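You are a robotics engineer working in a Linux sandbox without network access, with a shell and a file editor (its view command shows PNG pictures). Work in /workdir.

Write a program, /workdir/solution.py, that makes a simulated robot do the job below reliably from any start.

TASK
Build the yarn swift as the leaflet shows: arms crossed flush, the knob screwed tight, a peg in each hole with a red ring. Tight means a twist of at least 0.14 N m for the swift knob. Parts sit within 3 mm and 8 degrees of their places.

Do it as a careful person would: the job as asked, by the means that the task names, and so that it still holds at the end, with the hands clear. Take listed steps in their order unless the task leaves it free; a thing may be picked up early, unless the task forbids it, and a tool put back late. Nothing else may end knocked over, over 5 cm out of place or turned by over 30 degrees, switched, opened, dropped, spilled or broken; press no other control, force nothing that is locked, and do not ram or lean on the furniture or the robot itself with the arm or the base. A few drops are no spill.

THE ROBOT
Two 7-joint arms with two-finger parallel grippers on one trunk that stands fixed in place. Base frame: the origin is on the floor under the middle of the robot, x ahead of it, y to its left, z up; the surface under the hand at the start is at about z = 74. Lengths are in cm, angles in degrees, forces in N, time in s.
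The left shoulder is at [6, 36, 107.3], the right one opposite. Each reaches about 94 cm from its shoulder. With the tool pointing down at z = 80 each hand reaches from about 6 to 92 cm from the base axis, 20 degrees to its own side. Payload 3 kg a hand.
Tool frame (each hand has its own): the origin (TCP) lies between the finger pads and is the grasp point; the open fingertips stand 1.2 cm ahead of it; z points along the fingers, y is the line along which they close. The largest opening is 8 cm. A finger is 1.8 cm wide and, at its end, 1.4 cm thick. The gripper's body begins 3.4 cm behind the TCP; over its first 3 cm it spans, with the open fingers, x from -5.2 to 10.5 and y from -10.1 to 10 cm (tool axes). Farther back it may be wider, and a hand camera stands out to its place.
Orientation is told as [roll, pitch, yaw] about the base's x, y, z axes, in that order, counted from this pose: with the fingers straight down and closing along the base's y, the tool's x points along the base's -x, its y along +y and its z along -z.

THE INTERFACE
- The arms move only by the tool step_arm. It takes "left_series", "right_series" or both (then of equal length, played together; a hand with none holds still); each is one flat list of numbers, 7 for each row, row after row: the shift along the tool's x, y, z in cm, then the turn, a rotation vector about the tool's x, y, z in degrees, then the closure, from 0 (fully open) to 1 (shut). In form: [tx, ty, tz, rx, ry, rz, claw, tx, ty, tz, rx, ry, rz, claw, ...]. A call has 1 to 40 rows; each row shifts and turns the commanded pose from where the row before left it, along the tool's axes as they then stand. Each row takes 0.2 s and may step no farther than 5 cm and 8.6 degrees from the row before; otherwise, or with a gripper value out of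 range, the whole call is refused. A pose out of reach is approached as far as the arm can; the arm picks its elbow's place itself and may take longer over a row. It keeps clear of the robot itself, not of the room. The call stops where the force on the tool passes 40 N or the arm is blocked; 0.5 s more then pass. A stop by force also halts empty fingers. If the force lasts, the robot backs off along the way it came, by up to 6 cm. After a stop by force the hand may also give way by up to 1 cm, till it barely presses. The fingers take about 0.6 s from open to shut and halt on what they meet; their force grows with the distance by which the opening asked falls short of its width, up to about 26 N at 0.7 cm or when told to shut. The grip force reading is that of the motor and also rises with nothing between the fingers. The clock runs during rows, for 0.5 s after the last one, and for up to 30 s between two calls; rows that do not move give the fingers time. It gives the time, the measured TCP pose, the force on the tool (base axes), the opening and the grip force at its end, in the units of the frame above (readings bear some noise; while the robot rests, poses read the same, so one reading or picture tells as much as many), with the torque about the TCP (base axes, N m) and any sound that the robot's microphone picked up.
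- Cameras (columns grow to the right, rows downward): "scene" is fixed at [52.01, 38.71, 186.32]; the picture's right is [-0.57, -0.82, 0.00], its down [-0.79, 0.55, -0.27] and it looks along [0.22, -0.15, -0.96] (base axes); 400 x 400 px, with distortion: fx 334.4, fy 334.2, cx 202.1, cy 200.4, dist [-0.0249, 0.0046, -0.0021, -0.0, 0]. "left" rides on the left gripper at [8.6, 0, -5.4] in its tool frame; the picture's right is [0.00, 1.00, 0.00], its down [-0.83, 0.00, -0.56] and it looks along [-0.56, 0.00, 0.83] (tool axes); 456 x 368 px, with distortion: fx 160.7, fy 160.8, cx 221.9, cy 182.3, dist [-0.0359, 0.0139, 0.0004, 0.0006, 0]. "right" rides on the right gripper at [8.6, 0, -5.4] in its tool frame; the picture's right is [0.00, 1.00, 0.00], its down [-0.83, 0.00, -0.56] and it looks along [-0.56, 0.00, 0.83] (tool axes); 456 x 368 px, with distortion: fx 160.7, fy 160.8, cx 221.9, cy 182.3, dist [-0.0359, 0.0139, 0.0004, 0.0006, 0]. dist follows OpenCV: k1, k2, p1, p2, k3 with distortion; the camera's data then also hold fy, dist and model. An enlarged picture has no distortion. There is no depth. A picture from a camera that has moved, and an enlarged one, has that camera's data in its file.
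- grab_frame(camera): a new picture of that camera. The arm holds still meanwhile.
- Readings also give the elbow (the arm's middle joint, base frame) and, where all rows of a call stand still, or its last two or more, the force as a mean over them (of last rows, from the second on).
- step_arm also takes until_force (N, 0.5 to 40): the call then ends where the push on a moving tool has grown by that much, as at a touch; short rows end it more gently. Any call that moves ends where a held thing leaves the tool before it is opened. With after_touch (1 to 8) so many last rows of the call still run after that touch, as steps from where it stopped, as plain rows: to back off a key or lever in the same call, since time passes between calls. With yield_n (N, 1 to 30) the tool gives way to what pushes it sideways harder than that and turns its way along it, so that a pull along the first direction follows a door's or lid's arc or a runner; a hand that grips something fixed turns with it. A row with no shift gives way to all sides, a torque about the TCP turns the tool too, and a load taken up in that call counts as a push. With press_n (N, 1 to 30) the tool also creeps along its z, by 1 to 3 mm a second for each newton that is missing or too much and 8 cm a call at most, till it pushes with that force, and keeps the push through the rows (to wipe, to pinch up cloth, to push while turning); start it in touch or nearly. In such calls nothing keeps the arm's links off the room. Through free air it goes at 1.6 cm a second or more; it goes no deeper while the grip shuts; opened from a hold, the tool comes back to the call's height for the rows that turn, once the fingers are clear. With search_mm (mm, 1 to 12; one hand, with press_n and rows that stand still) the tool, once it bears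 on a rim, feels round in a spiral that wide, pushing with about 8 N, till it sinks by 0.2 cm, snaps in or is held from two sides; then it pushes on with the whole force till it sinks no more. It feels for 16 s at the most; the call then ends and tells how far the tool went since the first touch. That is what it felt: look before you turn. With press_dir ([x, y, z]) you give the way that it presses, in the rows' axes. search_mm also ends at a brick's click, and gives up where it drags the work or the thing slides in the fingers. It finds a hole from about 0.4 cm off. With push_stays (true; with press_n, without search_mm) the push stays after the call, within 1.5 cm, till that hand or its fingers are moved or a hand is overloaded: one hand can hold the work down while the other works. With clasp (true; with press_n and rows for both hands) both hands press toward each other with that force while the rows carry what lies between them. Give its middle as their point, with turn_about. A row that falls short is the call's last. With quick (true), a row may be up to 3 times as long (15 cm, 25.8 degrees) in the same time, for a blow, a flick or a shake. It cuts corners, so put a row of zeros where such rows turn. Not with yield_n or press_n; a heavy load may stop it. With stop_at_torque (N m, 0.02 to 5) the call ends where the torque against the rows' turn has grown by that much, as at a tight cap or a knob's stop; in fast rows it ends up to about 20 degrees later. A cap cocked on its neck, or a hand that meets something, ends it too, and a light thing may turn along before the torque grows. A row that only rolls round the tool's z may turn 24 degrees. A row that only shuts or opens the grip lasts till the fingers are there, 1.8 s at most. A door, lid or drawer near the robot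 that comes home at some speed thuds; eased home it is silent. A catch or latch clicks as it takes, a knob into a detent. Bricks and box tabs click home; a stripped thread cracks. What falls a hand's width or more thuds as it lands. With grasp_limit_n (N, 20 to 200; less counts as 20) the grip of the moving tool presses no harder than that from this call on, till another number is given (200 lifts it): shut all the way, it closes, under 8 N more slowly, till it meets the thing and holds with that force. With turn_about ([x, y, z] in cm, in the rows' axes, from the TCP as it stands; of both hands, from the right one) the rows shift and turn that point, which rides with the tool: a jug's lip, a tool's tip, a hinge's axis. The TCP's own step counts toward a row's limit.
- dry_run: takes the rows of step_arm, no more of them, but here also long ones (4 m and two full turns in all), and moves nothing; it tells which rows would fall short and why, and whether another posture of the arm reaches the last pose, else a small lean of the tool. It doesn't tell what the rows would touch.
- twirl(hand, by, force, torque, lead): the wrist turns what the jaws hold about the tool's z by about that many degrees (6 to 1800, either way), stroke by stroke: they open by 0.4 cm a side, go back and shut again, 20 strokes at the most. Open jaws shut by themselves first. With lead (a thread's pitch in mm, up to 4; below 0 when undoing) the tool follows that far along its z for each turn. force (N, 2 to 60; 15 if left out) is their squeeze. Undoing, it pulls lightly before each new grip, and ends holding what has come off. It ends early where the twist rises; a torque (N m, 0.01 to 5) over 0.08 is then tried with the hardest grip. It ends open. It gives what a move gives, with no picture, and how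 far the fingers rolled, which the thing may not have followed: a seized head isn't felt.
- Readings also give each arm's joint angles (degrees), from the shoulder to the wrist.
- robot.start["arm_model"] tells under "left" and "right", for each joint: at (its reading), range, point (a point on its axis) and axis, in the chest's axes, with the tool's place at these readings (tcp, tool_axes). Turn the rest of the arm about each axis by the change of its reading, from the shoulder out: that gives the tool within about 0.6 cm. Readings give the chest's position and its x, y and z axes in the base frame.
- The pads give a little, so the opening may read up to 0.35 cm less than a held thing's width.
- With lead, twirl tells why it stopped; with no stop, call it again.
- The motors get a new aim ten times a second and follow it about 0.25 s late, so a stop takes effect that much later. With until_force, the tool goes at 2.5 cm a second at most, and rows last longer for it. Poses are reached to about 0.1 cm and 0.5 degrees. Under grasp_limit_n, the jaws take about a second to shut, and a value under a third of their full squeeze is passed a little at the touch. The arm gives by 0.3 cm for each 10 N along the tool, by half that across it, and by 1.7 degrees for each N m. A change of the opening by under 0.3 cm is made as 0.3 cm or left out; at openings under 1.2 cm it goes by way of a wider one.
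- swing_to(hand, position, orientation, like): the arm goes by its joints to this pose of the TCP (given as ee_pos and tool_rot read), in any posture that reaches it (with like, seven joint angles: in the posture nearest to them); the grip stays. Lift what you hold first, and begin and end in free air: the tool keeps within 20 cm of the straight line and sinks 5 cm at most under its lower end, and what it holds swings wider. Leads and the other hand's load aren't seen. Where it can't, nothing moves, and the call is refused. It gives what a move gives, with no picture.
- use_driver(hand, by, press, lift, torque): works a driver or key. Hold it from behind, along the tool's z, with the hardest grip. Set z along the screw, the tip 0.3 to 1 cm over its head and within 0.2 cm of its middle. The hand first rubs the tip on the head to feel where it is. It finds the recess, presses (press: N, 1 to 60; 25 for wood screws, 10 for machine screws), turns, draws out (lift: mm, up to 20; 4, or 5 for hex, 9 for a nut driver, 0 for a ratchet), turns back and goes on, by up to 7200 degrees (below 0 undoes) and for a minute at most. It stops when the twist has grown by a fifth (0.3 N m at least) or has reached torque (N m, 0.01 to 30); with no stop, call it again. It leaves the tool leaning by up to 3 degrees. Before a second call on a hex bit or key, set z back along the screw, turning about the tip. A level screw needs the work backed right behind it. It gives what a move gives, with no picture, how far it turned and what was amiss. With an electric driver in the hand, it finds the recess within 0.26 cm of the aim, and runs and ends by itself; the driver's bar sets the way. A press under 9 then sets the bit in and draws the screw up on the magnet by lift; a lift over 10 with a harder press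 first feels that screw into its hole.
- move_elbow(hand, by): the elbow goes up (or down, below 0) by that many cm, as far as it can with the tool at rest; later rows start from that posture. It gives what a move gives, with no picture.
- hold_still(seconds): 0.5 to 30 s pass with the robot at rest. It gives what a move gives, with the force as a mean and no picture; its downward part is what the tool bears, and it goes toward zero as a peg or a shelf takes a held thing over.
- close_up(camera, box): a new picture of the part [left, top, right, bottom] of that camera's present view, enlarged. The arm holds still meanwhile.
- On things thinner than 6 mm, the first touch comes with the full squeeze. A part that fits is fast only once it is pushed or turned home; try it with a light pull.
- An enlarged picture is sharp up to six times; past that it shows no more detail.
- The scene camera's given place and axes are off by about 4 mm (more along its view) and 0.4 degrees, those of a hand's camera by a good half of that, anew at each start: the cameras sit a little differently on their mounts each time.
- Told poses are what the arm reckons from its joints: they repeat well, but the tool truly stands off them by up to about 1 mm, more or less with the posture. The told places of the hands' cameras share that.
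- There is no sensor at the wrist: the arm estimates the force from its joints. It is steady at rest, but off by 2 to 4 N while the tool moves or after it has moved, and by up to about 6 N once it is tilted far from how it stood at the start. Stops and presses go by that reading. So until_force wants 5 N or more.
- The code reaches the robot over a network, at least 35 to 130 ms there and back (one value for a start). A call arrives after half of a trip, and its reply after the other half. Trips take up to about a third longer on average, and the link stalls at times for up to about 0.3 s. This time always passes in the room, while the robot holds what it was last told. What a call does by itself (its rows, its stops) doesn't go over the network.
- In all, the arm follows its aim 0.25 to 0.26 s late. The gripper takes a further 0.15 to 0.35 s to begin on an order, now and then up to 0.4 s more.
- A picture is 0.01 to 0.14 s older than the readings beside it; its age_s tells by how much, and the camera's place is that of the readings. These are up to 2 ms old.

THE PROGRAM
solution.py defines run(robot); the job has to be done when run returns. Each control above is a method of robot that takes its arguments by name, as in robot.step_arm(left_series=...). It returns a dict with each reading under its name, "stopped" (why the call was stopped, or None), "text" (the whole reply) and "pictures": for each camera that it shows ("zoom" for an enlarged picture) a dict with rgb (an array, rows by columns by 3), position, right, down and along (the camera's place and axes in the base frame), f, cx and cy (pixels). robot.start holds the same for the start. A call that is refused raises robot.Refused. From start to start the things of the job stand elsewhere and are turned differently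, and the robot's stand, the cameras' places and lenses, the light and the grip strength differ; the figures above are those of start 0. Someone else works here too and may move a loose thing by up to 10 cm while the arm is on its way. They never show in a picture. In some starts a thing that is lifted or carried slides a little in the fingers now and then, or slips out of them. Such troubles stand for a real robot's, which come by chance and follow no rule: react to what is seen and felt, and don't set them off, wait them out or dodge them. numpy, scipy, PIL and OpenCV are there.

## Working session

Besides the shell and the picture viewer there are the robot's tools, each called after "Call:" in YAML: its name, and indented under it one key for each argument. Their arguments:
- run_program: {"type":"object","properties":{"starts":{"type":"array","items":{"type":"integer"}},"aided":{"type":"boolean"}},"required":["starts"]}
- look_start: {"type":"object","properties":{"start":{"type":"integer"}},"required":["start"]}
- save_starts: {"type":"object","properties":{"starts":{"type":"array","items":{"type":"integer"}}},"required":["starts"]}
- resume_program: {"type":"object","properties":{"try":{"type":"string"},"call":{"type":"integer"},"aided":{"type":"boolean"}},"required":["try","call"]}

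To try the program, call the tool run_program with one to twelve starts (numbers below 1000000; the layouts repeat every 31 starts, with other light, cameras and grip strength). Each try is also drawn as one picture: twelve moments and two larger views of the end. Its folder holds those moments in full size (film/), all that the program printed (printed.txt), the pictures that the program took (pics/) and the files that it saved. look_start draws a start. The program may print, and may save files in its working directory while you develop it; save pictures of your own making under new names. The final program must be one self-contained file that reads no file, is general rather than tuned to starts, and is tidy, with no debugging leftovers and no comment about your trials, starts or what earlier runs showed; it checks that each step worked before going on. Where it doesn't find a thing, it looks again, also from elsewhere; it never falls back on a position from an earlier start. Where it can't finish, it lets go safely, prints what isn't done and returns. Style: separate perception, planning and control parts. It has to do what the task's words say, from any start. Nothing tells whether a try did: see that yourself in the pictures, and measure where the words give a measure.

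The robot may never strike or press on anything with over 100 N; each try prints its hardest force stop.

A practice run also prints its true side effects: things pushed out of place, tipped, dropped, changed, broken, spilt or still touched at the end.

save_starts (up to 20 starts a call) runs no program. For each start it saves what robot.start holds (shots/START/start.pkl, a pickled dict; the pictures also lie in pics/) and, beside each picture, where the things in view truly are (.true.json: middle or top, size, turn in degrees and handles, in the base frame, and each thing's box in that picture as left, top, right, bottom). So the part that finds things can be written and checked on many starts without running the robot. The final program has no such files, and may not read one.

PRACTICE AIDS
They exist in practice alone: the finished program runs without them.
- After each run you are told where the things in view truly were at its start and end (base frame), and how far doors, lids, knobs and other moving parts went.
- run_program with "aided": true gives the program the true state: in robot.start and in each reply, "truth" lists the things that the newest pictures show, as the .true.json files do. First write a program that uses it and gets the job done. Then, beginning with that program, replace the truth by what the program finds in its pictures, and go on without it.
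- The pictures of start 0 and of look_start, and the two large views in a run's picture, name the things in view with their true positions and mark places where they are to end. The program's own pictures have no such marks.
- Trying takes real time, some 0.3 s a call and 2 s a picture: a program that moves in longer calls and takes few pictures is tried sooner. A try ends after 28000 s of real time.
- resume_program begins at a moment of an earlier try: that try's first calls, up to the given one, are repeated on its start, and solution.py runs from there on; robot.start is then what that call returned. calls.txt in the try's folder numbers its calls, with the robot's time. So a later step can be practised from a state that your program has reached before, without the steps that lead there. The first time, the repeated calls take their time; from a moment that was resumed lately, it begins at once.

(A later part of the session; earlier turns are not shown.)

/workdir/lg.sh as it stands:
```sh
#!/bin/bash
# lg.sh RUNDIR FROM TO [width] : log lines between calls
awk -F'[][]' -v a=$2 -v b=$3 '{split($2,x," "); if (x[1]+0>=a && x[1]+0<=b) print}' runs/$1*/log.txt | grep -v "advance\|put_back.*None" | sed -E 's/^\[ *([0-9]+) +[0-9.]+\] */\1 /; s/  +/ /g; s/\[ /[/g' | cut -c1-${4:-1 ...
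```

```bash
cd /workdir; sed -n 135,410p src/40_job.py; sed -n 538,610p src/40_job.py
```

```text
        if route is None:
            raise Setback(f"the {hand.name} hand has no clear way")
        for pose in route:
            if not hand.is_at(pose, 0.3, 1):
                hand.glide(pose)

    def park(self, hand):
        if not hand.is_at(PARKING[hand.name], 2, 10):
            self.travel(hand, PARKING[hand.name])
        if hand.swivel > 20:
            hand.square_up()

    def ready(self, name):
        """The hand of this name, with the other one out of its way and its camera calibrated."""
        hand = self.hands[name]
        for other in self.hands.values():
            if other is not hand or hand.swivel > 55:
                self.park(other)
        if hand.calibrations_left and ("foot" in self.world.poses or "rack" in self.world.poses):
            hand.calibrations_left -= 1
            self.calibrate(hand)
        return hand

    # ---- looking ----

    def look(self, hand):
        wide = hand.look()
        self.observer.watch(wide)
        return wide

    def survey_rounds(self):
        """Sets of views: first round the places where things were lost, then of the whole table."""
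        for name, pose in list(self.world.lost.items()):
            if name in self.world.lost and name != "foot":
                position = np.r_[middle_of(name, pose)[:2], TABLE]
                yield [wide for _, wide in self.views_of(position, 21, 3)]
        for x, z, yaw, tilt in SURVEY_ROUNDS:
            views = []
            for hand in self.hands.values() if self.world.poses else ():
                self.park(hand)
            for name, y in SURVEY_STOPS:
                self.travel(self.hands[name], tool_pose((x, y, z), yaw, tilt))
                views.append(self.hands[name].look())
            yield views

    def look_around(self):
        """Surveys the table, again from elsewhere while anything is missing."""
        world, inspected = self.world, False
        for views in filter(None, self.survey_rounds()):
            survey = self.observer.start_survey(views)
            if "lower arm" in world.mounted and "foot" in world.poses and not inspected:
                self.inspect()
                inspected = True
            self.observer.take_stock(survey, self.examine)
            if not world.missing():
                return
        print("not found:", ", ".join(world.missing()))

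    def views_of(self, position, height, count):
        """Takes the nearest hand round a position, and yields it with its view at each stop."""
        hand = self.ready(nearest_hand(position))
        for pose in self.planner.viewpoints(hand.name, hand.mount, position, height, count):
            self.travel(hand, pose)
            yield hand, hand.look()

    def examine(self, name, hint):
        """Looks closely at a place where a lost part may be."""
        size = 17 if name in ARMS else 7.5 if name in PEGS else 3.5
        region, views = carry(hint, corners(box(size, min(size, 3.5), 0, 2.5), 0)), []
        for hand, wide in self.views_of(hint[:3, 3], 16 if name in ARMS else 11, 3):
            views.append(hand.look_closer(wide, region))
        if views:
            self.observer.identify(hand, name, hint, views)

    def calibrate(self, hand):
        """Shows the hand's camera the foot or the rack from several sides."""
        poses = self.world.poses
        name = min((name for name in ("foot", "rack") if name in poses),
                   key=lambda name: gap(poses[name][:3, 3], SHOULDERS[hand.name]))
        centre, spheres, pairs = poses[name][:3, 3], self.world.spheres(), []
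        for turned, ahead, left, up in CALIBRATION_STOPS:
            yaw = wrist_yaw(hand.name, centre, turned)
            position = within_reach(hand.name, carry(level(centre, yaw), (ahead, left, up)), 72)
            pose = tool_pose(position, wrist_yaw(hand.name, position, turned))
            while clearance([pose], HAND_AT_ANY_OPENING, spheres) < 3:
                pose = shifted(pose, 2 * UP)
            self.travel(hand, pose)
            wide = self.look(hand)
            pairs.append([wide, hand.look_closer(wide, placed_balls(name, poses[name])[:, :3])])
        self.observer.calibrate(hand, name, pairs)

    def inspect(self, name=None):
        """Looks at the swift, to see how the cross stands, whether the knob is down and where pegs are."""
        world, observer = self.world, self.observer
        hand = self.ready(name or nearest_hand(world.axis))
        toward = bearing(hand.name, world.axis)
        self.travel(hand, tool_pose(within_reach(hand.name, world.axis - 5 * heading(toward) + 28 * UP, 72), toward))
        wide = hand.look()
        observer.read_cross(hand, wide)
        if not self.tight:
            return
        planted = world.planted()
        for name in planted:
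            world.forget(name)
        names = planted + [name for name in PEGS if name not in planted]
        for hole in world.empty_holes():
            observer.read_hole(hand, wide, hole, names)
        for hole in world.empty_holes():
            if any(name in world.lost for name in planted):
                for hand, wide in self.views_of(hole.position, 14, 1):
                    observer.read_hole(hand, wide, hole, names)
        if any(name in world.lost for name in planted) and not self.in_doubt:
            raise Setback("a peg has left its hole")

    # ---- taking and leaving ----

    def reach_for(self, name, purpose):
        """Brings open fingers round a part, by the grasp that `purpose` plans."""
        def planned(hands):
            grasp = purpose(self.planner, name, hands)
            if grasp is None:
                raise Setback(f"no hand can take the {name}")
            return grasp, shifted(grasp.pose @ grasp.grip, LOOK_HEIGHT * UP)

        hand = self.ready(planned(HANDS)[0].hand)
        grasp, above = planned([hand.name])
        for _ in range(3):
            hand.open(grasp.opening)
            self.travel(hand, above)
            wide = self.look(hand)
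            self.observer.pinpoint(hand, wide, name, 1.2)
            if name in ARMS:
                self.observer.read_rings(wide, name)
            grasp, above = planned([hand.name])
            if hand.is_at(above, 2, 20):
                break
        hand.open(grasp.opening)
        self.travel(hand, above)
        hand.settle(above)
        goal, before = grasp.pose @ grasp.grip, middle_of(name, self.world.poses[name])
        if hand.probe(goal, step=0.5) and hand.pose[2, 3] > goal[2, 3] + 0.25:
            self.world.forget(name)
            raise Setback(f"the fingers met something on the way to the {name}")
        pose = self.observer.pinpoint(hand, hand.look(), name, 0.4)
        hand.settle(shifted(goal, (middle_of(name, pose) - before) * [1, 1, 0]))
        return hand, grasp

    def clasp(self, hand, name):
        hand.close()
        if abs(hand.width - hold_of(name).width + 0.05) > 0.35:
            self.world.forget(name)
            raise Setback(f"the fingers didn't close on the {name}")

    def fetch(self, name, purpose):
        """Picks a part up, and returns the hand that holds it."""
        hand, grasp = self.reach_for(name, purpose)
        self.clasp(hand, name)
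        hand.load, hand.origin = name, self.world.take(name)
        offset = carry(inverse(hand.pose), hand.origin[:3, 3]) * [1, 0, 1]
        hand.held = frame(offset, grasp.grip[:3, :3].T)
        hand.follow(glide_path(hand.name, hand.pose, shifted(hand.pose, 2.5 * UP), 0.7, 3))
        return hand

    def release(self, hand, pose):
        """Lets go of the load at the pose where it stands, and rises to look at it."""
        self.world.move(hand.load, pose)
        return self.withdraw(hand, hold_of(hand.load).openings[-1])

    @staticmethod
    def withdraw(hand, opening):
        hand.open(opening)
        hand.rest(1.0)
        hand.rise(LOOK_HEIGHT)
        return hand.look()

    def set_down(self, hand, position):
        _, pose = self.planner.place(hand.load, hand.name, hand.grip, position)
        self.lay_at(hand, pose)

    def set_aside(self, hand):
        """Puts the load on a free spot, as nearly upright as the hand can."""
        _, pose = self.planner.spot_finder(hand.load, hand.origin[:3, 3])(hand.name, hand.grip)
        self.lay_at(hand, pose)

    def lay_at(self, hand, pose):
        name = hand.load
        if pose is None:
            raise Setback(f"there is no place for the {name}")
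        self.travel(hand, shifted(pose, 3 * UP) @ hand.grip)
        self.observer.measure_load(hand, self.look(hand))
        hand.settle(shifted(pose, 1.0 * UP) @ hand.grip)
        if hand.probe(pose @ hand.grip, step=0.3) and hand.load_pose[2, 3] > pose[2, 3] + 0.7:
            raise Setback(f"something lies under the {name}")
        wide = self.release(hand, pose)
        if lean_of(pose) < 1:
            self.observer.pinpoint(hand, wide, name, 0.6)
        else:
            self.world.forget(name)
            self.in_doubt = True

    def put_back(self, hand):
        """Frees a hand: a peg goes back in the rack if it can, anything else on the table."""
        name, failures = hand.load, hand.failed_returns
        hand.failed_returns += 1
        if not name or failures > 3:
            self.let_go(hand)
        elif name in PEGS and failures < 2 and self.planner.rack_place(name, hand.name, hand.grip)[1] is not None:
            self.rack_peg(hand)
        elif name == "foot":
            self.set_down(hand, hand.origin[:3, 3])
        else:
            self.set_aside(hand)
        hand.failed_returns = 0

    def let_go(self, hand):
        """Lowers any load till it rests on something, and opens the fingers."""
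        if hand.load:
            hand.probe(shifted(hand.pose, -lowest(hand.load_pose, part_of(hand.load).boxes) * UP))
            self.world.lost[hand.load] = hand.load_pose
        if hand.closure == 1:
            hand.open(min(hand.width + 1.5, 8))

    # ---- making way ----

    def slide(self, slide):
        """Moves an arm without lifting it.  Open fingers turn the cross, as a grip could jolt its pegs out."""
        name, world = slide.arm, self.world
        hand, _ = self.reach_for(name, lambda planner, name, hands: planner.pick_for_slide(name, hands, slide))
        if name not in world.mounted or slide.shift.any():
            self.clasp(hand, name)
        start = hand.pose
        hand.follow([motion @ start for motion in slide_path(world.poses[name], slide.shift, slide.angle, 1.2)],
                    until_force=14)
        world.move(name, flattened(hand.pose) @ inverse(flattened(start)) @ world.poses[name])
        self.observer.pinpoint(hand, self.withdraw(hand, hold_of(name).openings[-1] + 0.5), name, 2.0)

    def rake_out(self, name):
        """Pushes a small part that no hand can take, with a peg, to where one can."""
        world, planner = self.world, self.planner
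        exits = [] if name in ARMS + ("foot",) or planner.pick_plainly(name) else planner.exits(name)
        purpose = functools.partial(Planner.pick_for_rake, name=name, exits=exits)
        pegs = [peg for peg in PEGS if peg in world.poses and peg != name and not is_tipped(peg, world.poses[peg])]
        costs = {peg: cost_of(purpose(planner, peg, HANDS)) + 5 * (peg in world.mounted) for peg in pegs if exits}
        if min(costs.values(), default=np.inf) == np.inf:
            self.out_of_reach.add(name)
            raise Setback(f"no hand can get at the {name}")
        hand = self.fetch(min(costs, key=costs.get), purpose)
        for _ in range(8):
            later = planner.supposing(hand.load, hand.origin)
            if later.pick_plainly(name) or not self.push(hand, name, later.exits(name)):
                break
        self.put_back(hand)

    def push(self, hand, name, exits):
        """Gives a part one short push with the held peg; False if there is no way to."""
        push = self.planner.push(name, exits, hand.load, hand.name, hand.grip)
        if push.start is None:
            return False
        before = middle_of(name, self.world.poses[name])
        self.travel(hand, shifted(push.start, 4 * UP) @ hand.grip)
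        wide = self.look(hand)
        self.observer.measure_load(hand, wide)
        pose = self.observer.pinpoint(hand, wide, name, 1.2)
        start = shifted(push.start, (middle_of(name, pose) - before) * [1, 1, 0])
        hand.settle(shifted(start, 3 * UP) @ hand.grip)
        if not hand.probe(start @ hand.grip):
            hand.probe(shifted(start, push.shift) @ hand.grip, step=0.3)
            self.world.move(name, shifted(pose, 0.85 * push.shift))
            hand.glide(shifted(hand.pose, -0.1 * push.shift))
        hand.rise(4)
        self.observer.pinpoint(hand, hand.look(), name, 2.0)
        return True

    # ---- the spindle ----

    def thread_on(self, hand):

    # ---- the pegs ----

    def fill_hole(self):
        """Plants the handiest peg, once the cross stands so that all its empty holes are in reach, if it can."""
        world, planner = self.world, self.planner
        pegs = world.loose(PEGS)
        if not pegs:
            raise Setback("no peg is at hand")
        name = min(pegs, key=lambda name: cost_of(planner.pick(name)) + 50 * (name in self.out_of_reach))
        slide = planner.spin(Planner.planting_cost, 0.0)
        return self.slide(slide) if slide else self.handle(name, [(Planner.pick_for_hole, self.plant)])

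    def plant(self, hand):
        """Stands the held peg in a hole with a red ring.

        The cross tips under the least push, so the peg only goes deep once it is seen to have entered.
        """
        name, world = hand.load, self.world
        _, hole, seat = self.planner.best_hole(name, hand.name, hand.grip)
        if seat is None:
            raise Setback("no empty hole is in reach")
        focus = [np.add(box(1.7, 1.7, 0.5, ARM_HEIGHT), (hole.offset, 0, 0))]
        self.travel(hand, shifted(seat, (TENON + 3) * UP) @ hand.grip)
        for outward, aside in AIMS:
            for hover in (0.6, 0.22):
                wide = self.look(hand)
                self.observer.measure_load(hand, wide)
                arm = self.observer.locate(hand, wide, hole.arm, (0.5, 0.5, 0.2, 1, 1, 3), focus)
                aim = (hole.offset + outward * np.sign(hole.offset), aside, ARM_HEIGHT - TENON)
                seat = frame(carry(arm, aim), seat[:3, :3])
                hand.settle(shifted(seat, (TENON + hover) * UP) @ hand.grip)
            hand.probe(shifted(seat, (TENON - 0.45) * UP) @ hand.grip, step=0.23)
            if self.observer.depth_in_hole(hand, hole, focus) > 0.33:
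                hand.probe(shifted(hand.pose, (seat[2, 3] - hand.load_pose[2, 3]) * UP), step=0.23)
                return world.mount(name, self.leave_peg(hand, seat))
            hand.probe(shifted(seat, (TENON + 1) * UP) @ hand.grip, step=0.1)
        raise Setback("the peg doesn't go into its hole")

    def rack_peg(self, hand):
        """Stands the held peg in the rack, feeling for the hole where it misses it."""
        name, world = hand.load, self.world
        _, seat = self.planner.rack_place(name, hand.name, hand.grip)
        if seat is None:
            raise Setback("the peg can't be brought to the rack")
        hole = carry(inverse(world.poses["rack"]), seat[:3, 3])
        for pose in self.planner.viewpoints(hand.name, hand.mount, world.poses["rack"][:3, 3], 22, 1):
            self.travel(hand, pose)
            self.observer.locate(hand, hand.look(), "rack", (0.7, 0.7, 0.1, 0, 0, 1))
        seat = frame(carry(world.poses["rack"], hole), seat[:3, :3])
        self.travel(hand, shifted(seat, (TENON + 2.5) * UP) @ hand.grip)
        self.observer.measure_load(hand, hand.look())
        for ahead, aside in PECKS:
            aim = seat @ frame((ahead, aside, 0))
            hand.settle(shifted(aim, (TENON + 0.4) * UP) @ hand.grip)
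            if not hand.probe(shifted(aim, 0.6 * UP) @ hand.grip, force=6, step=0.15):
                hand.probe(aim @ hand.grip, step=0.2)
                return self.leave_peg(hand, seat)
            hand.rise(0.8)
        raise Setback("the peg doesn't go into the rack")

    def leave_peg(self, hand, seat):
        """Lets go of a peg in a hole, and returns how it is seen to stand."""
        name = hand.load
        pose = self.observer.locate(hand, self.release(hand, seat), name, (0.5, 0.5, 0.8, 3, 3, 0), SHAFT)
        if pose[2, 3] > seat[2, 3] + 0.3:
            raise Setback("the peg isn't down in its hole")
        return pose


def run(robot):
    Job(robot).run()
```

```bash
cd /workdir; cat src/14_observer.py; cat src/00_base.py | sed -n 1,70p
```

```text
# =============================================================================
# Perception: keeping the world up to date
# =============================================================================

# The regions of a part, in its own frame, of which enlarged pictures are taken.
FOCUS = {"foot": [box(2.4, 2.4, 3.0, SPINDLE_TOP)], "ring": [box(1.5, 1.5, 0, 1)], "knob": [box(1.7, 1.7, 0, 2.6)],
         "lower arm": [box(2.8, 1.7, 0, 2)], "upper arm": [box(2.8, 1.7, 0, 2)], "rack": [box(10, 2.2, 0, 2)],
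         "peg": [box(0.9, 0.9, 0, 3.2), box(0.9, 0.9, 7.5, PEG_LENGTH)]}
SHAFT = [box(0.9, 0.9, TENON, PEG_LENGTH)]
LEAST_SUPPORT = 0.66


def corners(region, margin):
    low, high = np.array(region, float)
    return np.array(list(itertools.product(*zip(low - margin, high + margin))))


def stances(name, hint):
    """The poses in which a part may have come to rest at a hinted place."""
    position = hint[:3, 3]
    in_rack = abs(position[2] - (TABLE + RACK_HEIGHT - TENON)) < 0.2
    if name in PEGS and not in_rack:
        return [resting(name, position, yaw_of(hint) + way, 90) for way in (0, 180)]
    if name in ARMS + PEGS or position[2] > TABLE + HUB_TOP - 0.5:
        return [hint]
    leans = (62, 90, 165) if name == "knob" else (35, 90)
    return [hint] + [resting(name, position, yaw, lean) for lean in leans for yaw in range(0, 360, 45)]


class Observer:
    """Measures where the things are in the pictures of the hands' cameras."""

    def __init__(self, world):
        self.world = world

    # ---- single parts ----

    def screened(self, hand, name, views):
        """The views with everything that may hide a part in them."""
        screens = self.world.screens([name])
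        if name == "foot":
            screens += [(pose, part_of(lost).boxes) for lost in SEAT for pose in self.world.spindle_hints(lost)]
        if hand.load not in (None, name):
            screens.append((hand.load_pose, part_of(hand.load).boxes))
        return [view.behind(screens) for view in views]

    def match(self, hand, wide, name, pose, spread, focus=None):
        """Fits a part's outline in the wide view and in enlarged pictures."""
        shape = part_of(name).shape
        pivot = hand.grip if name == hand.load else upright_pivot(name, pose)
        if max(spread[:3]) > 0.9:
            pose = fit_outline(self.screened(hand, name, [wide]), shape, pose, spread, pivot).pose
            spread = 0.5 * np.array(spread)
        views = [wide] + [hand.look_closer(wide, carry(pose, corners(region, max(spread[:3]))))
                          for region in focus or FOCUS[kind_of(name)]]
        return fit_outline(self.screened(hand, name, views), shape, pose, spread, pivot)

    def locate(self, hand, wide, name, spread, focus=None):
        """Measures a part that is near where it was last seen."""
        match = self.match(hand, wide, name, self.world.poses[name], spread, focus)
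        if match.support < LEAST_SUPPORT:
            self.world.forget(name)
            raise Setback(f"the {name} isn't where it was last seen")
        self.world.move(name, match.pose)
        return match.pose

    def pinpoint(self, hand, wide, name, reach):
        """Measures a part, however it lies, that may be off by `reach` cm."""
        pose = self.world.poses[name]
        if lean_of(pose) > 4:
            return self.locate(hand, wide, name, (reach, reach, 0.2, 2, 2, (2.5 if name in ARMS else 12) * reach))
        return self.locate(hand, wide, name, (reach, reach, 0.15, 0, 0, 2.5 * reach * (name in ARMS)))

    def measure_load(self, hand, wide):
        """Measures how the part sits in the fingers, searching more widely if it has slid."""
        matches = []
        for spread in ((0.3, 0.12, 0.3, 1, 2.5, 1), (0.9, 0.15, 0.9, 1, 6, 1), (1.6, 0.2, 1.6, 2, 20, 2)):
            matches.append(self.match(hand, wide, hand.load, hand.load_pose, spread))
            if matches[-1].support > 0.84:
                break
        best = max(matches, key=lambda match: match.support)
        if best.support < LEAST_SUPPORT:
            raise Setback(f"the {hand.load} can't be made out in the fingers")
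        hand.held = inverse(wide.tool) @ best.pose

    def identify(self, hand, name, hint, views):
        """Tells from close views of a hinted place whether a dropped part is there, and notes how it lies."""
        shape, views = part_of(name).shape, self.screened(hand, name, views)
        swing = 10 if name in ARMS + PEGS else 20

        def fitted(pose, share):
            spread = share * np.array([1.5 + (name in ARMS + PEGS), 1.5, 1.2, swing, swing, swing])
            return fit_outline(views, shape, pose, spread, upright_pivot(name, pose))

        matches = sorted((fitted(pose, 1.0) for pose in stances(name, hint)), key=lambda match: -match.support)
        best = max((fitted(match.pose, 0.4) for match in matches[:4]), key=lambda match: match.support)
        pose, world = best.pose, self.world
        if best.support < LEAST_SUPPORT or name in PEGS and middle_of(name, pose)[2] < TABLE + 0.6:
            return False
        flat = lean_of(pose) < (2.5 if name in ARMS else 10)
        world.move(name, level(pose[:3, 3], yaw_of(pose)) if flat else pose)
        if flat and name in SEAT and world.seated(name):
            world.mount(name, world.poses[name])
        return True

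    def depth_in_hole(self, hand, hole, focus):
        """How far the tip of the held peg is under the arm's top; an arm that it pushes on tips away."""
        match = self.match(hand, hand.look(), hole.arm, self.world.poses[hole.arm], (0.3, 0.3, 0.3, 1, 4, 2), focus)
        x, y, z = carry(inverse(match.pose), hand.load_pose[:3, 3])
        return ARM_HEIGHT - z if match.support > LEAST_SUPPORT and np.hypot(x - hole.offset, y) < 0.6 else 0.0

    def read_rings(self, wide, name):
        """Notes how red the rings round an arm's inner, middle and outer holes are."""
        pose, logs = self.world.poses[name], np.log(wide.rgb + 6)
        redness = logs[..., 0] - logs[..., 1:].max(-1)
        scores = []
        for radius in HOLE_RADII:
            points = carry(pose, np.vstack([circle(0.84, (x, 0, ARM_HEIGHT), 0.2)[0] for x in (-radius, radius)]))
            points = points[wide.sees(points)]
            scores.append(np.median(wide.sample(redness, wide.project(points))) if len(points) > 8 else -np.inf)
        if np.isfinite(scores).all():
            self.world.redness[name] += scores

    def calibrate(self, hand, name, pairs):
        """Finds the camera's true place on the hand from pairs of views of one thing."""
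        pose, tools, sightings = self.world.poses[name], [], []
        for pair in pairs:
            views, shape = self.screened(hand, name, pair), part_of(name).shape
            match = fit_outline(views, shape, pose, (1.0, 1.0, 0.6, 0.6, 0.6, name == "rack"))
            match = fit_outline(views, shape, match.pose, (0.3, 0.3, 0.3, 0.3, 0.3, 0.5 * (name == "rack")))
            if match.support > LEAST_SUPPORT:
                tools.append(pair[0].tool)
                sightings.append(carry(inverse(pair[0].camera), match.pose[:3, 3]))
        if len(tools) < len(pairs) - 1:
            self.world.forget(name)
            raise Setback(f"the {name} isn't where it was last seen")
        mount, position, miss = fit_mount(tools, sightings, hand.mount, TABLE)
        if miss > 0.5:
            raise Setback(f"the views of the {name} don't agree")
        hand.mount, hand.calibrations_left = mount, 0
        self.world.move(name, level(position, yaw_of(pose)))

    # ---- the table as a whole ----

    def vanished(self, view):
        """The things in whose place this view shows the bare table."""
        bare = (Survey.tint(view)[..., 0] < 0.06).astype(np.uint8)
        depth = cv2.distanceTransform(cv2.medianBlur(bare, 3), cv2.DIST_L2, 3)
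        names = []
        for name, pose in self.world.poses.items():
            centres = placed_balls(name, pose)[:, :3]
            distances = np.linalg.norm(centres - view.eye, axis=-1)
            misses = view.sample(depth, view.project(centres)) * distances / view.focal[0]
            if name not in self.world.mounted and (view.sees(centres) & (distances < 50) & (misses > 1)).mean() > 0.1:
                names.append(name)
        return names

    def watch(self, wide):
        """Raises a setback if something has left its place."""
        names = self.vanished(wide)
        for name in names:
            self.world.forget(name)
        if names:
            raise Setback("moved: " + ", ".join(names))

    def start_survey(self, views):
        """Maps the table from these views, drops the things that have left their places, and finds the foot."""
        world, survey = self.world, Survey(views)
        if not world.inset.any():
            world.inset = CELL * cv2.distanceTransform(survey.top, cv2.DIST_L2, 5)
            world.backdrop = survey.find_backdrop()
        survey.top = world.inset > 1.2
        for name in itertools.chain(*map(self.vanished, views)):
            world.forget(name)
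        if "foot" not in world.poses:
            for hint in survey.hints("foot", ()):
                world.move("foot", survey.refine("foot", hint))
        return survey

    def take_stock(self, survey, examine):
        """Searches for whatever isn't known; `examine` is called to look closely at a thing that was lost."""
        world = self.world
        for name, pose in world.poses.items():
            survey.explain(name, pose)
        for name in world.missing():
            holes = map(level, world.rack_holes() if name in PEGS and "rack" in world.poses else ())
            racked = [pose for pose in holes if survey.peg_stands(pose)]
            for hint in world.spindle_hints(name) + racked + survey.hints(name, world.missing()):
                if name in world.lost and name in (*SEAT, *PEGS) or name in PEGS and not racked:
                    examine(name, hint)
                else:
                    world.move(name, hint if racked else survey.refine(name, hint))
                if name in world.poses:
                    survey.explain(name, world.poses[name])
                    break

    # ---- the swift ----

    def read_cross(self, hand, wide):
        """Finds how the arms on the spindle stand, after they may have turned."""
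        world, tint = self.world, Survey.tint(wide)
        arms = [name for name in ARMS if name in world.mounted]
        along = np.r_[np.arange(-17, -8, 0.5), np.arange(8.5, 17.5, 0.5)]
        stations = [(x, y, SEAT["lower arm"] + 1.6) for x in along for y in (-1.2, 0, 1.2)]

        def tints(yaw, points):
            return wide.sample(tint, wide.project(carry(level(world.axis, yaw), points)))

        def cover(yaw):
            return sum(np.mean(tints(yaw + 90 * k, stations)[:, 0] > 0.14) for k in range(len(arms)))

        def shade(yaw):
            red, _, bright = np.nanmedian(tints(yaw, [(x, 0, 7.0) for x in (-6, -5, -4, 4, 5, 6)]), 0)
            return red - bright

        yaw = max(np.arange(0, 180 / len(arms)), key=cover)
        if len(arms) == 2:
            yaw = min((yaw, yaw + 90), key=shade)
        before = yaw_of(world.poses["lower arm"])
        world.move("lower arm", level(world.axis + SEAT["lower arm"] * UP, before + wrapped(yaw - before, 180)))
        self.locate(hand, wide, "foot", (2.0, 2.0, 0, 0, 0, 0))
        self.locate(hand, wide, arms[-1], (0.3, 0.3, 0.4, 0, 0, 5), [box(9, 1.7, 0, 2)])

    def knob_gap(self, hand, wide):
        """How far the knob stands over its seat."""
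        knob = self.locate(hand, wide, "knob", (0.5, 0.5, 0.4, 0, 0, 0))
        return knob[2, 3] - TABLE - SEAT["knob"]

    def read_hole(self, hand, wide, hole, names):
        """Notes a peg that stands in this hole, under the first of the names that is free."""
        for name in [name for name in names if name not in self.world.poses][:1]:
            match = self.match(hand, wide, name, level(hole.position), (0.4, 0.4, 0.3, 2, 2, 0), SHAFT)
            if match.support > LEAST_SUPPORT:
                self.world.mount(name, match.pose)
"""Builds the yarn swift: ring, lower arm, upper arm, knob, then four pegs.

The file has four parts: geometry, perception, planning and control, with the
job itself at the end.  Lengths are in cm, angles in degrees, forces in N.
"""
import copy
import functools
import itertools
from collections import namedtuple

import cv2
import numpy as np
from scipy.optimize import least_squares
from scipy.spatial.transform import Rotation


class Setback(Exception):
    """Something didn't go as planned; the job looks again and goes on from there."""


class Slip(Setback):
    """A part has left the fingers."""

    def __init__(self, name, pose):
        super().__init__(f"the {name} slipped out of the fingers")
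        self.name, self.pose = name, pose


# =============================================================================
# Geometry
# =============================================================================

HANDS = ("left", "right")
TOOL_DOWN = np.diag([-1.0, 1.0, -1.0])
UP = np.array([0.0, 0.0, 1.0])


def frame(position=(0, 0, 0), rotation=np.eye(3)):
    """A rigid placement as a 4 x 4 matrix."""
    result = np.zeros((4, 4))
    result[:3, :3], result[:3, 3], result[3, 3] = rotation, position, 1.0
    return result


def turn(x=0.0, y=0.0, z=0.0):
    """The rotation by these angles about the x, then the y, then the z axis."""
    (cx, cy, cz), (sx, sy, sz) = np.cos(np.radians([x, y, z])).tolist(), np.sin(np.radians([x, y, z])).tolist()
    return np.array([[cz * cy, cz * sy * sx - sz * cx, cz * sy * cx + sz * sx],
                     [sz * cy, sz * sy * sx + cz * cx, sz * sy * cx - cz * sx],
                     [-sy, cy * sx, cy * cx]])


def nudge(change):
    """The placement for a shift and a rotation vector, six numbers in all."""
    return frame(change[:3], Rotation.from_rotvec(np.radians(change[3:])).as_matrix())


def rigid(pose):
    """The pose, rid of the rounding errors that would make it stretch or shear."""
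    return frame(pose[:3, 3], Rotation.from_matrix(pose[:3, :3]).as_matrix())


def inverse(pose):
    return frame(-pose[:3, :3].T @ pose[:3, 3], pose[:3, :3].T)


def carry(pose, points):
    """Points given in the frame of `pose`, in the frame that holds `pose`."""
    return np.asarray(points, float) @ pose[:3, :3].T + pose[:3, 3]
```

```bash
cd /workdir; cat debug.py | head -90; echo ------; cat build.sh; echo -----; cat mkb.sh; ls bench*.py 2>/dev/null; grep -n "Hold\|HOLDS\|def hold_of" src/20_plan.py | head; grep -n "def best_hole" -A32 src/20_plan.py; grep -n "def hand_screens" -A16 src/*.py
```

```text
# ---------------- development hooks (not part of the final program) ----------------
import pickle as _pk, time as _tm, traceback as _tb, builtins as _bi, zlib as _zl, base64 as _b64
np.set_printoptions(precision=2, suppress=True, linewidth=200)
_S = dict(n=0, calls=0, last=None, robot=None, job=None); _KEEP = False; _STATE = None; _HOOK = None
def _t(): return "[%4d %6.1f]" % (_S["calls"], _S["last"]["time_s"] if _S["last"] else 0)
def _log(*a):
    with open("log.txt", "a") as f: _bi.print(_t(), *a, file=f)
def print(*a):
    _log("##", *a); _bi.print(_S["calls"], *a)
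def _ps(p): return "None" if p is None else "%s y%.1f l%.1f" % (p[:3, 3], yaw_of(p), lean_of(p))
class _Robot:
    def __init__(s, r): s._r = r; s.start = r.start; s.Refused = r.Refused
    def __getattr__(s, k):
        f = getattr(s._r, k)
        def g(**a):
            r = f(**a); _S["calls"] += 1
            if "time_s" in r: _S["last"] = r
            if k in ("step_arm", "swing_to", "move_elbow"):
                h = a.get("hand") or ("left" if "left_series" in a else "right")
                with open("joints.txt", "a") as jf: _bi.print(_S["calls"], h, r[h + "_ee_pos"], r[h + "_tool_rot"], r[h + "_joint angles"], r[h + "_elbow"], file=jf)
            if r.get("truth"): _S["truth"] = r["truth"]
            if r.get("stopped"):
                h = "left" if "left_series" in a else "right"
                _log("   STOP", r["stopped"][:70], r[h + "_ee_pos"], r[h + "_contact_force"])
            for l in r.get("text", "").split("\n"):
                if "heard" in l: _log("   SOUND", l)
            return r
        return g
def _truth(*keys):
    return " ".join("%s%s y%s t%s" % (t["name"][:9], t["centre"], t.get("yaw"), t.get("tilt")) for t in _S.get("truth", []) if any(k in t["name"] for k in keys))
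def _draw(m, txt):
    ims = []
    for e in m.edges[:3]:
        im = cv2.resize(e.view.rgb[:, :, ::-1].astype(np.uint8), (684, 552), interpolation=cv2.INTER_CUBIC); k = 684 / e.view.size[0]
        hit = ((np.abs(e.offsets) < 1.5) & (e.weights > 0.4)).any(-1)
        for q, h in zip(e.pixels, hit):
            cv2.circle(im, (int(round((q[0] + .5) * k - .5)), int(round((q[1] + .5) * k - .5))), 1, (0, 255, 0) if h else (255, 0, 255), -1)
        ims.append(im)
    im = np.hstack(ims) if ims else np.zeros((50, 300, 3), np.uint8); cv2.putText(im, txt, (3, 16), 0, .55, (0, 255, 255), 1); return im
def _wd(w): return dict(w.__dict__, poses=dict(w.poses))
def _dump(v): return dict(rgb=v.rgb.astype(np.uint8), focal=v.focal, centre=v.centre, lens=v.lens, camera=v.camera, tool=v.tool, screens=v.screens)
_match = Observer.match
def _match2(self, hand, wide, name, pose, spread, focus=None):
    m = _match(self, hand, wide, name, pose, spread, focus); _S["n"] += 1; _S["m"] = m; d = inverse(pose) @ m.pose
    txt = "f%03d %s %s%s sup %.2f n%d" % (_S["n"], hand.name[0], "held " * (hand.load == name), name, m.support, m.count)
    _log("  ", txt, _ps(m.pose), "d", d[:3, 3], Rotation.from_matrix(d[:3, :3]).as_rotvec(degrees=True))
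    cv2.imwrite("f%03d.jpg" % _S["n"], _draw(m, txt), [1, 80])
    if 0.3 < m.support < 0.72 or _KEEP: _pk.dump(dict(views=[_dump(e.view) for e in m.edges], name=name, pose=pose, spread=spread, result=m.pose), open("f%03d.pkl" % _S["n"], "wb"))
    return m
Observer.match = _match2
_id = Observer.identify
def _id2(self, hand, name, hint, views):
    _S["n"] += 1; _pk.dump(dict(views=[_dump(v) for v in views], world=_wd(self.world), name=name, hint=hint, truth=_S.get("truth")), open("i%03d.pkl" % _S["n"], "wb"))
    r = _id(self, hand, name, hint, views); p = self.world.poses.get(name, hint)
    m = fit_outline(self.screened(hand, name, views), part_of(name).shape, p, (1e-3, 0, 0, 0, 0, 0))
    _log("   i%03d identify" % _S["n"], name, r, "hint", _ps(hint), "->", _ps(p), "mid", middle_of(name, p), "sup %.2f" % m.support, _truth(name.split()[0] if name not in ARMS else name.split()[0]))
    cv2.imwrite("i%03d.jpg" % _S["n"], _draw(m, "i%03d %s %s %.2f" % (_S["n"], name, r, m.support)), [1, 80]); return r
Observer.identify = _id2
_ss = Observer.start_survey
def _ss2(self, views):
    _S["n"] += 1; _log("survey s%03d" % _S["n"])
    cv2.imwrite("s%03d.jpg" % _S["n"], np.hstack([v.rgb[:, :, ::-1] for v in views]).astype(np.uint8))
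    _pk.dump(dict(views=[_dump(v) for v in views], world=_wd(self.world), truth=_S.get("truth")), open("s%03d.pkl" % _S["n"], "wb"))
    return _ss(self, views)
Observer.start_survey = _ss2
_fm = fit_mount
def fit_mount(tools, sightings, mount, height):
    r = _fm(tools, sightings, mount, height); d = inverse(mount) @ r[0]
    _pk.dump((tools, sightings, mount), open("cal%d.pkl" % _S["calls"], "wb"))
    _log("   mount", d[:3, 3], Rotation.from_matrix(d[:3, :3]).as_rotvec(degrees=True), "point", r[1], "miss %.2f" % r[2], len(tools)); return r
def _save(job):
    st = dict(world=_wd(job.world), tight=job.tight, in_doubt=job.in_doubt, calls=_S["calls"], n=_S["n"],
              hands={n: {k: v for k, v in h.__dict__.items() if k not in ("robot", "reading")} for n, h in job.hands.items()})
    open("state%d.z" % _S["calls"], "wb").write(_zl.compress(_pk.dumps(st)))
def _wrap(cls, name, show=None):
    if not hasattr(cls, name): return
    f = getattr(cls, name)
    def g(s, *a, **k):
        if cls is Job:
            if name in ("advance", "plant", "thread_on", "rack_peg", "set_aside"): _save(s)
            _log(name, *[x.name + ":" + str(x.load) if isinstance(x, Hand) else x for x in a if isinstance(x, (Hand, str, Slide, float))])
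        t0 = _tm.time(); r = f(s, *a, **k)
        if show: _log("   ->", name, show(s, r, *a))
        if cls is Planner and _tm.time() - t0 > 3: _log("   slow", name, "%.0f s" % (_tm.time() - t0))
        return r
    setattr(cls, name, g)
for _n in ("advance", "handle", "set_down", "set_aside", "put_back", "thread_on", "start_thread", "screw_down", "plant", "rack_peg", "inspect", "look_around", "calibrate", "rake_out", "push", "slide", "examine"): _wrap(Job, _n)
for _n in ("spin", "slide_for", "exits", "site"): _wrap(Planner, _n)
------
#!/bin/bash
# usage: build.sh [final] | build.sh [STATEFILE|-] [HOOKFILE]
cd /workdir; cat src/[0-9]*.py > solution.py
if [ "$1" != final ]; then
  cat debug.py >> solution.py
  [ -f "$1" ] && echo "_STATE = \"$(base64 -w0 $1)\"" >> solution.py
  [ -f "$2" ] && cat $2 >> solution.py
fi
python3 -m py_compile solution.py && wc -l solution.py
-----
#!/bin/bash
(echo "$1"; cat ${3:-bench.py}) > h12.py; ./build.sh ${2:-runs/061_start207/state484.z} h12.py
bench.py
18:Hold = namedtuple("Hold", "width openings tips tilts offsets")
19:HOLDS = {
20:    "foot": Hold(0.8, (3.5,), 4.9, range(-30, 31, 5), (0,)),
21:    "ring": Hold(3.0, (5.0, 4.0), 0.18, range(-32, 33, 4), (0,)),
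22:    "lower arm": Hold(3.4, (5.6, 4.4), 0.22, range(-28, 17, 4), (0, -2, 2)),
23:    "upper arm": Hold(3.4, (5.6, 4.4), 0.22, range(-28, 17, 4), (-3.2, 3.2, -3.8, 3.8)),
24:    "knob": Hold(3.4, (5.4, 4.4), 0.75, range(-32, 33, 4), (0,)),
25:    "peg": Hold(1.3, (3.4, 2.6), 7.0, range(-20, 21, 4), (0,)),
29:TIPPED_HOLDS = {"ring": ((0.5,), 0.6), "knob": ((1.6,), 0.75), "peg": ((8.0, 6.0, 4.2), 0.6)}
34:def hold_of(name):
459:    def best_hole(self, name, hand, grip):
460-        """The empty hole that suits a held peg and the cross's balance best, as (cost, hole, pose)."""
461-        holes, options = self.world.empty_holes(), []
462-        for hole in holes:
463-            cost, pose = self.hole_place(name, hand, grip, hole)
464-            unbalances = sum(other.arm == hole.arm for other in holes) == 2 and len(holes) == 3
465-            options.append((cost + 3 * unbalances, hole, pose))
466-        return min(options, key=first)
467-
468-    def planting_cost(self):
469-        """What it costs the hand next to the rack to fill all the empty holes while the cross stays as it is."""
470-        world = self.world
471-        hand = nearest_hand(world.poses["rack"][:3, 3])
472-        return sum(min(tilt / 8 + self.hole_place(PEGS[0], hand, grip_on(PEGS[0], tilt), hole)[0]
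473-                       for tilt in range(0, 21, 4)) + 0.15 * max(5 - world.edge_distance(hole.position), 0)
474-                   for hole in world.empty_holes())
475-
476-    def pick_for_hole(self, name, hands=HANDS):
477-        return self.pick(name, hands, lambda hand, grip: self.best_hole(name, hand, grip)[0])
478-
479-    def rack_place(self, name, hand, grip):
480-        """The best pose in the rack for a held peg, as (cost, pose)."""
481-        return min([(np.inf, None)] + [self.place(name, hand, grip, position) for position in self.world.rack_holes()],
482-                   key=first)
483-
484-    def pick_for_rack(self, name, hands=HANDS):
485-        if not self.can_lift(name):
486-            return None
487-        return self.pick(name, hands, lambda hand, grip: self.rack_place(name, hand, grip)[0])
488-
489-    # ---- the building site ----
490-
491-    def sweep_room(self, position):
src/12_parts.py:116:def hand_screens(opening):
src/12_parts.py-117-    """The boxes of the fingers and of the gripper's body that hide things from its camera."""
src/12_parts.py-118-    half = opening / 2
src/12_parts.py-119-    boxes = [[(-3.0, -10.5, -9.0), (2.3, 10.5, -3.65)]]
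src/12_parts.py-120-    for near, far, wide, back, front in ((-0.1, 1.55, 1.0, -1.0, 1.3), (0.5, 2.2, 1.15, -2.0, -0.6),
src/12_parts.py-121-                                         (0.6, 3.0, 1.25, -3.7, -1.8)):
src/12_parts.py-122-        boxes.append([(-wide, half + near, back), (wide, half + far, front)])
src/12_parts.py-123-        boxes.append([(-wide, -half - far, back), (wide, -half - near, front)])
src/12_parts.py-124-    return np.array(boxes)
```

```bash
cd /workdir; cat bench.py; echo; sed -n 90,140p debug.py; cat h12.py | head -5; sed -n 26,60p src/20_plan.py; grep -n "def hole_place" -A12 src/20_plan.py; grep -n "def place" -A28 src/20_plan.py; grep -n '"peg"' src/12_parts.py; cat cyc.sh
```

```text
def _HOOK(job):
    import os
    hand = [h for h in job.hands.values() if h.load][0]
    seed = int.from_bytes(os.urandom(2), "big"); rng = np.random.default_rng(seed)
    hand.load = None
    out = heading(azimuth(hand.pose[:3, 3] - job.world.axis)); side = np.cross(out, UP)
    tip0 = carry(hand.pose, (0, 0, 8.2)) + OFF[0] * out + OFF[1] * UP
    def on_cross():
        r = job.robot.grab_frame(camera=hand.name)
        return [t for t in r["truth"] if "peg" in t["name"] and 84 < t["centre"][2] < 88]
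    count = len(on_cross())
    class Thrown(Exception): pass
    def tip(): return carry(hand.pose, (0, 0, 8.2))
    def go(p, step=0.23, **o):
        s = p - tip(); n = max(round(np.linalg.norm(s) / step), 1)
        return hand.follow([shifted(hand.pose, s * (k + 1) / n) for k in range(n)], **o)
    def err(): return "%+.2f/%+.2f/%+.2f" % ((tip() - tip0) @ out, (tip() - tip0) @ side, tip()[2] - tip0[2])
    def chk(phase, t=1.2):
        hand.rest(t); notes.append("%s %s" % (phase, err()))
        if phase in ("release", "first", "lift"):
            ts = on_cross(); notes[-1] += " t%s" % [int(t["tilt"]) for t in ts]
            if len(ts) < count: raise Thrown(phase)
        if hand.heard_thud or hand.closure == 1 and abs(hand.width - 1.28) > 0.12: raise Thrown(phase)
    def pegs():
        r = job.robot.grab_frame(camera="scene")
        return " ".join("%s t%.0f" % (t["centre"], t["tilt"]) for t in r["truth"] if "peg" in t["name"] and t["centre"][0] < 70) + " w%.2f " % hand.width + err()
    def aim(z): return tip0 + (BIAS + rng.normal(0, SIG)) * out + rng.normal(0, SIG) * side + z * UP
    notes = []; k = 0
    g = dict(globals(), **locals())
    try:
        exec(FIRST, g)
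        for k in range(N):
            g["k"] = k; exec(CYCLE, g)
        _bi.print(TAG, "no throw in", N)
    except Thrown as e:
        _bi.print(TAG, "THROW at", k, e, hand.width, notes[-3:])
    open("notes.txt", "w").write("\n".join(notes) + "\n")
    return True

for _n in ("spin", "slide_for", "exits", "site"): _wrap(Planner, _n)
_wrap(Job, "lower_onto", lambda s, r, *a: str(r))
_wrap(Job, "reach_for", lambda s, r, *a: "%s open %.1f cost %.1f tool %s %s" % (r[0].name, r[1].opening, r[1].cost, r[0].read("ee_pos"), r[0].read("tool_rot")))
_wrap(Observer, "take_stock", lambda s, r, *a: "missing %s " % s.world.missing() + " ".join("%s %s" % (n, p[:3, 3].round(1)) for n, p in s.world.poses.items()))
_dh = Observer.depth_in_hole
def _dh2(self, hand, hole, focus):
    r = _dh(self, hand, hole, focus); m = _S["m"]; tip = hand.load_pose[:3, 3]; tx, ty = hand.pose[:3, 0], hand.pose[:3, 1]
    a = tip - carry(self.world.poses[hole.arm], (hole.offset, 0, ARM_HEIGHT)); b = tip - carry(m.pose, (hole.offset, 0, ARM_HEIGHT))
    out = m.pose[:3, 0] * np.sign(hole.offset)
    _log("   -> depth_in_hole %s r%.1f out.y %+.1f | aimed x %.2f y %.2f z %.2f | seen x %.2f y %.2f | dlean %.1f dyaw %.1f" % (hand.name, abs(hole.offset), out @ ty, a @ tx, a @ ty, a[2], b @ tx, b @ ty, lean_of(inverse(self.world.poses[hole.arm]) @ m.pose), wrapped(yaw_of(m.pose) - yaw_of(self.world.poses[hole.arm]))), "%.2f" % r); return r
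Observer.depth_in_hole = _dh2
_wrap(Observer, "knob_gap", lambda s, r, *a: "%.2f" % r)
_wrap(Observer, "read_rings", lambda s, r, *a: str(s.world.redness[a[1]]))
_wrap(Hand, "wiggle", lambda s, r, *a: str(s.read("ee_pos")))
_wrap(Hand, "square_up", lambda s, r, *a: s.name)
_wrap(Hand, "close", lambda s, r: "width %.2f" % s.width)
_lp = Job.leave_peg
def _lp2(self, hand, seat):
    z = hand.load_pose[2, 3]; t = tilt_of(hand.pose); r = _lp(self, hand, seat)
    _log("   -> leave_peg gap %.2f seen %.2f tilt %.0f" % (z - seat[2, 3], z - r[2, 3], t)); return r
Job.leave_peg = _lp2
_ti = Job.tighten
def _ti2(hand, idle, twists):
    n = len(twists); r = _ti(hand, idle, twists); _log("   twists", r, "idle %.2f" % idle, np.array(twists[n:]) - idle); return r
Job.tighten = staticmethod(_ti2)
def _job(robot):
    robot = _Robot(robot)
    if _STATE:
        pics = {h: robot._r.grab_frame(camera=h)["pictures"][h] for h in HANDS}
        robot.start = dict(robot._r.hold_still(seconds=0.5), pictures=pics)
    job = Job(robot)
    if _STATE:
        st = _pk.loads(_zl.decompress(_b64.b64decode(_STATE)))
        job.world.__dict__.update(st["world"]); job.world.poses = Poses(job.world.poses); job.tight, job.in_doubt = st["tight"], st["in_doubt"]; _S["calls"], _S["n"] = st["calls"] + 3, st["n"]
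        for n, h in job.hands.items(): h.__dict__.update(st["hands"][n])
    _S["job"] = job
    return job
def run(robot):
    try:
        job = _job(robot)
        if not (_HOOK and _HOOK(job)): job.run()
    except Exception:
        _log(_tb.format_exc()); _bi.print(_tb.format_exc()[-900:])
    _log("end")
TAG='P5'; N=16; SIG=0.045; BIAS=0; OFF=(0.06, -0.06)
FIRST='''
go(tip() + 0.12 * out); hand.open(2.6); chk("first")
'''
CYCLE='''
}
# For a round part that has tipped over: the places along its axis where it may be held,
# and how far the fingertips reach under that axis.
TIPPED_HOLDS = {"ring": ((0.5,), 0.6), "knob": ((1.6,), 0.75), "peg": ((8.0, 6.0, 4.2), 0.6)}

Grasp = namedtuple("Grasp", "hand pose grip opening cost")


def hold_of(name):
    return HOLDS[kind_of(name)]


def tip_depth(tilt):
    """How far the lowest corner of the fingertips is under the TCP."""
    return 1.2 * np.cos(np.radians(tilt)) + 0.7 * np.sin(np.radians(abs(tilt)))


def grip_on(name, tilt=0.0, offset=0.0):
    """Where the tool stands in the frame of an upright part that it holds."""
    return tool_pose((offset, 0, hold_of(name).tips + tip_depth(tilt)), 0, tilt)


def is_tipped(name, pose):
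    return name not in ARMS and lean_of(pose) > TIPPED


@functools.lru_cache(maxsize=None)
def hand_boxes(opening):
    """The hand as boxes in its own frame: seven for body, fittings, camera and wrist, then the fingers."""
    half = opening / 2
    boxes = [box(2.2, 10.2, -10.5, -3.5), box(3.2, 3.2, -11.0, -8.0), [(-5.3, -1.6, -8.3), (-2.2, 1.6, -4.0)],
             [(7.7, -1.4, -8.2), (10.6, 1.4, -4.7)], [(2.2, -0.7, -10.0), (8.0, 0.7, -6.5)],
             box(4.6, 10.0, -16.0, -10.5), box(5.5, 5.5, -26.0, -16.0)]
    for near, far, wide, back, front in ((0.0, 1.45, 0.85, -0.9, 1.2), (0.6, 2.0, 1.05, -2.0, -0.9),
                                         (0.7, 2.7, 1.1, -3.5, -2.0)):
446:    def hole_place(self, name, hand, grip, hole):
447-        """The best pose for a held peg in a hole, as (cost, pose).
448-
449-        The fingers close along the arm: that way the camera judges the peg's place
450-        best, and what it misjudges the other way the cross makes up by turning.
451-        """
452-        options = []
453-        for askew in (0, -20, 20):
454-            yaws = yaw_of(self.world.poses[hole.arm]) + askew + np.array([90, 270])
455-            cost, pose = self.place(name, hand, grip, hole.position, yaws)
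456-            options.append((cost + abs(askew) / 10, pose))
457-        return min(options, key=first)
458-
395:    def place(self, name, hand, grip, position, yaws=None, liked=None, lean=0.0):
396-        """The best pose for a held part that is to rest at a position, as (cost, pose)."""
397-        toward = bearing(hand, position)
398-        yaws = toward + np.arange(-180, 180, 15) if yaws is None else yaws
399-        liked = toward if liked is None else liked
400-        spheres, best = self.obstacles(name, position), (np.inf, None)
401-        for yaw in sorted(yaws, key=lambda y: abs(wrapped(y - liked))):
402-            cost, pose = abs(wrapped(yaw - liked)) / 90, resting(name, position, yaw, lean)
403-            if cost > best[0]:
404-                break
405-            cost += self.strain(hand, pose @ grip, hold_of(name).openings[-1], spheres)
406-            if cost < best[0]:
407-                best = (cost, pose)
408-        return best
409-
410-    # ---- the spindle, the holes and the rack ----
411-
412-    def seat(self, name, hand, grip):
413-        """The best pose for a held part in its seat on the spindle, as (cost, pose)."""
414-        position = self.world.axis + SEAT[name] * UP
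415-        if name == "upper arm":
416-            return self.place(name, hand, grip, position, yaw_of(self.world.poses["lower arm"]) + np.array([90, 270]))
417-        if name == "lower arm":
418-            yaws = bearing(hand, position) + np.arange(-180, 180, 15)
419-            return self.place(name, hand, grip, position, [yaw for yaw in yaws if self.leaves_room(yaw)] or yaws,
420-                              wrist_yaw(hand, position, 0))
421-        if name == "knob":
422-            return self.place(name, hand, grip, position, liked=wrist_yaw(hand, position, 120))
423-        return self.place(name, hand, grip, position)
77:    "peg": Part(
88:    return "peg" if name in PEGS else name
#!/bin/bash
# cyc.sh TAG N SIG 'placement code' [state] [off]
./mkb.sh "TAG='$1'; N=$2; SIG=$3; BIAS=0; OFF=${6:-(0.06, -0.06)}
FIRST='go(tip() + 2 * OFF[0] * out); hand.open(2.6); chk(\"first\")'
CYCLE='''
go(tip0 + 0.5 * UP, 0.5); go(tip0, 0.5); hand.close(); go(tip0 + 1.9 * UP, 0.3); chk(\"lift\", 0.6)
a = aim(0); go(a + 1.72 * UP, 0.5); go(a + 1.05 * UP, until_force=7); chk(\"enter\", 0.6)
$4
'''" $5
```

```bash
cd /workdir; sed -n 1,16p h12.py; sed -n 75,86p src/12_parts.py; grep -n "TENON\b" src/12_parts.py | head -3; grep -n "HOLE_RADII\|ARM_HEIGHT =" src/12_parts.py | head; ./lg.sh 061_start207 484 510 200
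```

```text
TAG='P5'; N=16; SIG=0.045; BIAS=0; OFF=(0.06, -0.06)
FIRST='''
go(tip() + 0.12 * out); hand.open(2.6); chk("first")
'''
CYCLE='''
hand.open(1.55); go(tip0 + 3.2 * UP, 0.3); chk("lift", 0.5); a = aim(0); go(a + 3.2 * UP + 0.5 * out, 0.5); go(a + 3.3 * UP, 0.5); go(a + 2.95 * UP, 0.5)
go(a + 0.85 * UP); chk("lift", 1.5); notes[-1] = "lowered" + notes[-1][4:]; hand.open(2.6); chk("release", 1.0)
'''
def _HOOK(job):
    import os
    hand = [h for h in job.hands.values() if h.load][0]
    seed = int.from_bytes(os.urandom(2), "big"); rng = np.random.default_rng(seed)
    hand.load = None
    out = heading(azimuth(hand.pose[:3, 3] - job.world.axis)); side = np.cross(out, UP)
    tip0 = carry(hand.pose, (0, 0, 8.2)) + OFF[0] * out + OFF[1] * UP
    def on_cross():
                  box(1.1, 1.1, 0, 1.0)]),
        np.vstack([ball_ring(0.7, 1.55, 1.1), balls((0,), (0,), (0.7,), 1.2)])),
    "peg": Part(
        Turned([(0, 0), (0.35, 0), (0.498, 0.22), (0.498, TENON), (0.795, TENON), (0.795, 2.2),
                (0.648, 3.0), (0.648, 9.2), (0.89, 10.0), (0.6, PEG_LENGTH), (0, PEG_LENGTH)], spacing=0.12),
        np.array([box(0.55, 0.55, 0, TENON), box(0.85, 0.85, TENON, PEG_LENGTH)]),
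        balls((0,), (0,), np.linspace(0.7, 9.95, 13), 0.9)),
    "rack": Part(block(10.0, 2.21, RACK_HEIGHT), np.array([box(10.0, 2.21, 0, RACK_HEIGHT)]),
                 balls(np.linspace(-9, 9, 16), (-1.25, 0.0, 1.25), (1.0,), 1.15)),
}


11:PEG_LENGTH, TENON = 10.8, 1.5
78:        Turned([(0, 0), (0.35, 0), (0.498, 0.22), (0.498, TENON), (0.795, TENON), (0.795, 2.2),
80:        np.array([box(0.55, 0.55, 0, TENON), box(0.85, 0.85, TENON, PEG_LENGTH)]),
9:ARM_LENGTH, ARM_WIDTH, ARM_HEIGHT = 35.0, 3.4, 2.0
10:HOLE_RADII = (8.5, 12.0, 15.5)
50:    for x, radius in itertools.product(HOLE_RADII, (1.04, 0.642, 0.525)):
484 plant right:peg 2
491 f055 r held peg 2 sup 0.93 n346 [62.21 16.03 84.01] y-4.0 l0.2 d [-0.03 0.02 0.07] [-0.12 -0.1 0. ]
492 f056 r upper arm sup 0.96 n888 [61.39 4.05 78.99] y-94.3 l0.4 d [-0.01 -0.04 0.03] [-0.1 -0.06 -0.13]
498 f057 r held peg 2 sup 0.90 n348 [62.26 16.07 81.75] y-4.5 l0.3 d [-0.04 0.01 0.08] [0.05 -0.07 0. ]
499 f058 r upper arm sup 0.96 n761 [61.38 4.08 79.01] y-94.3 l0.5 d [-0.02 -0.01 0.02] [0.08 -0.02 -0.01]
505 f059 r upper arm sup 0.96 n676 [61.39 4.04 78.99] y-94.4 l0.5 d [0.03 0.01 -0.02] [-0.02 0.01 -0.09]
505 -> depth_in_hole right r12.0 out.y +1.0 | aimed x -0.03 y -0.07 z -0.47 | seen x -0.00 y -0.04 | dlean 0.0 dyaw -0.1 0.45
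508 SOUND heard: thud
```

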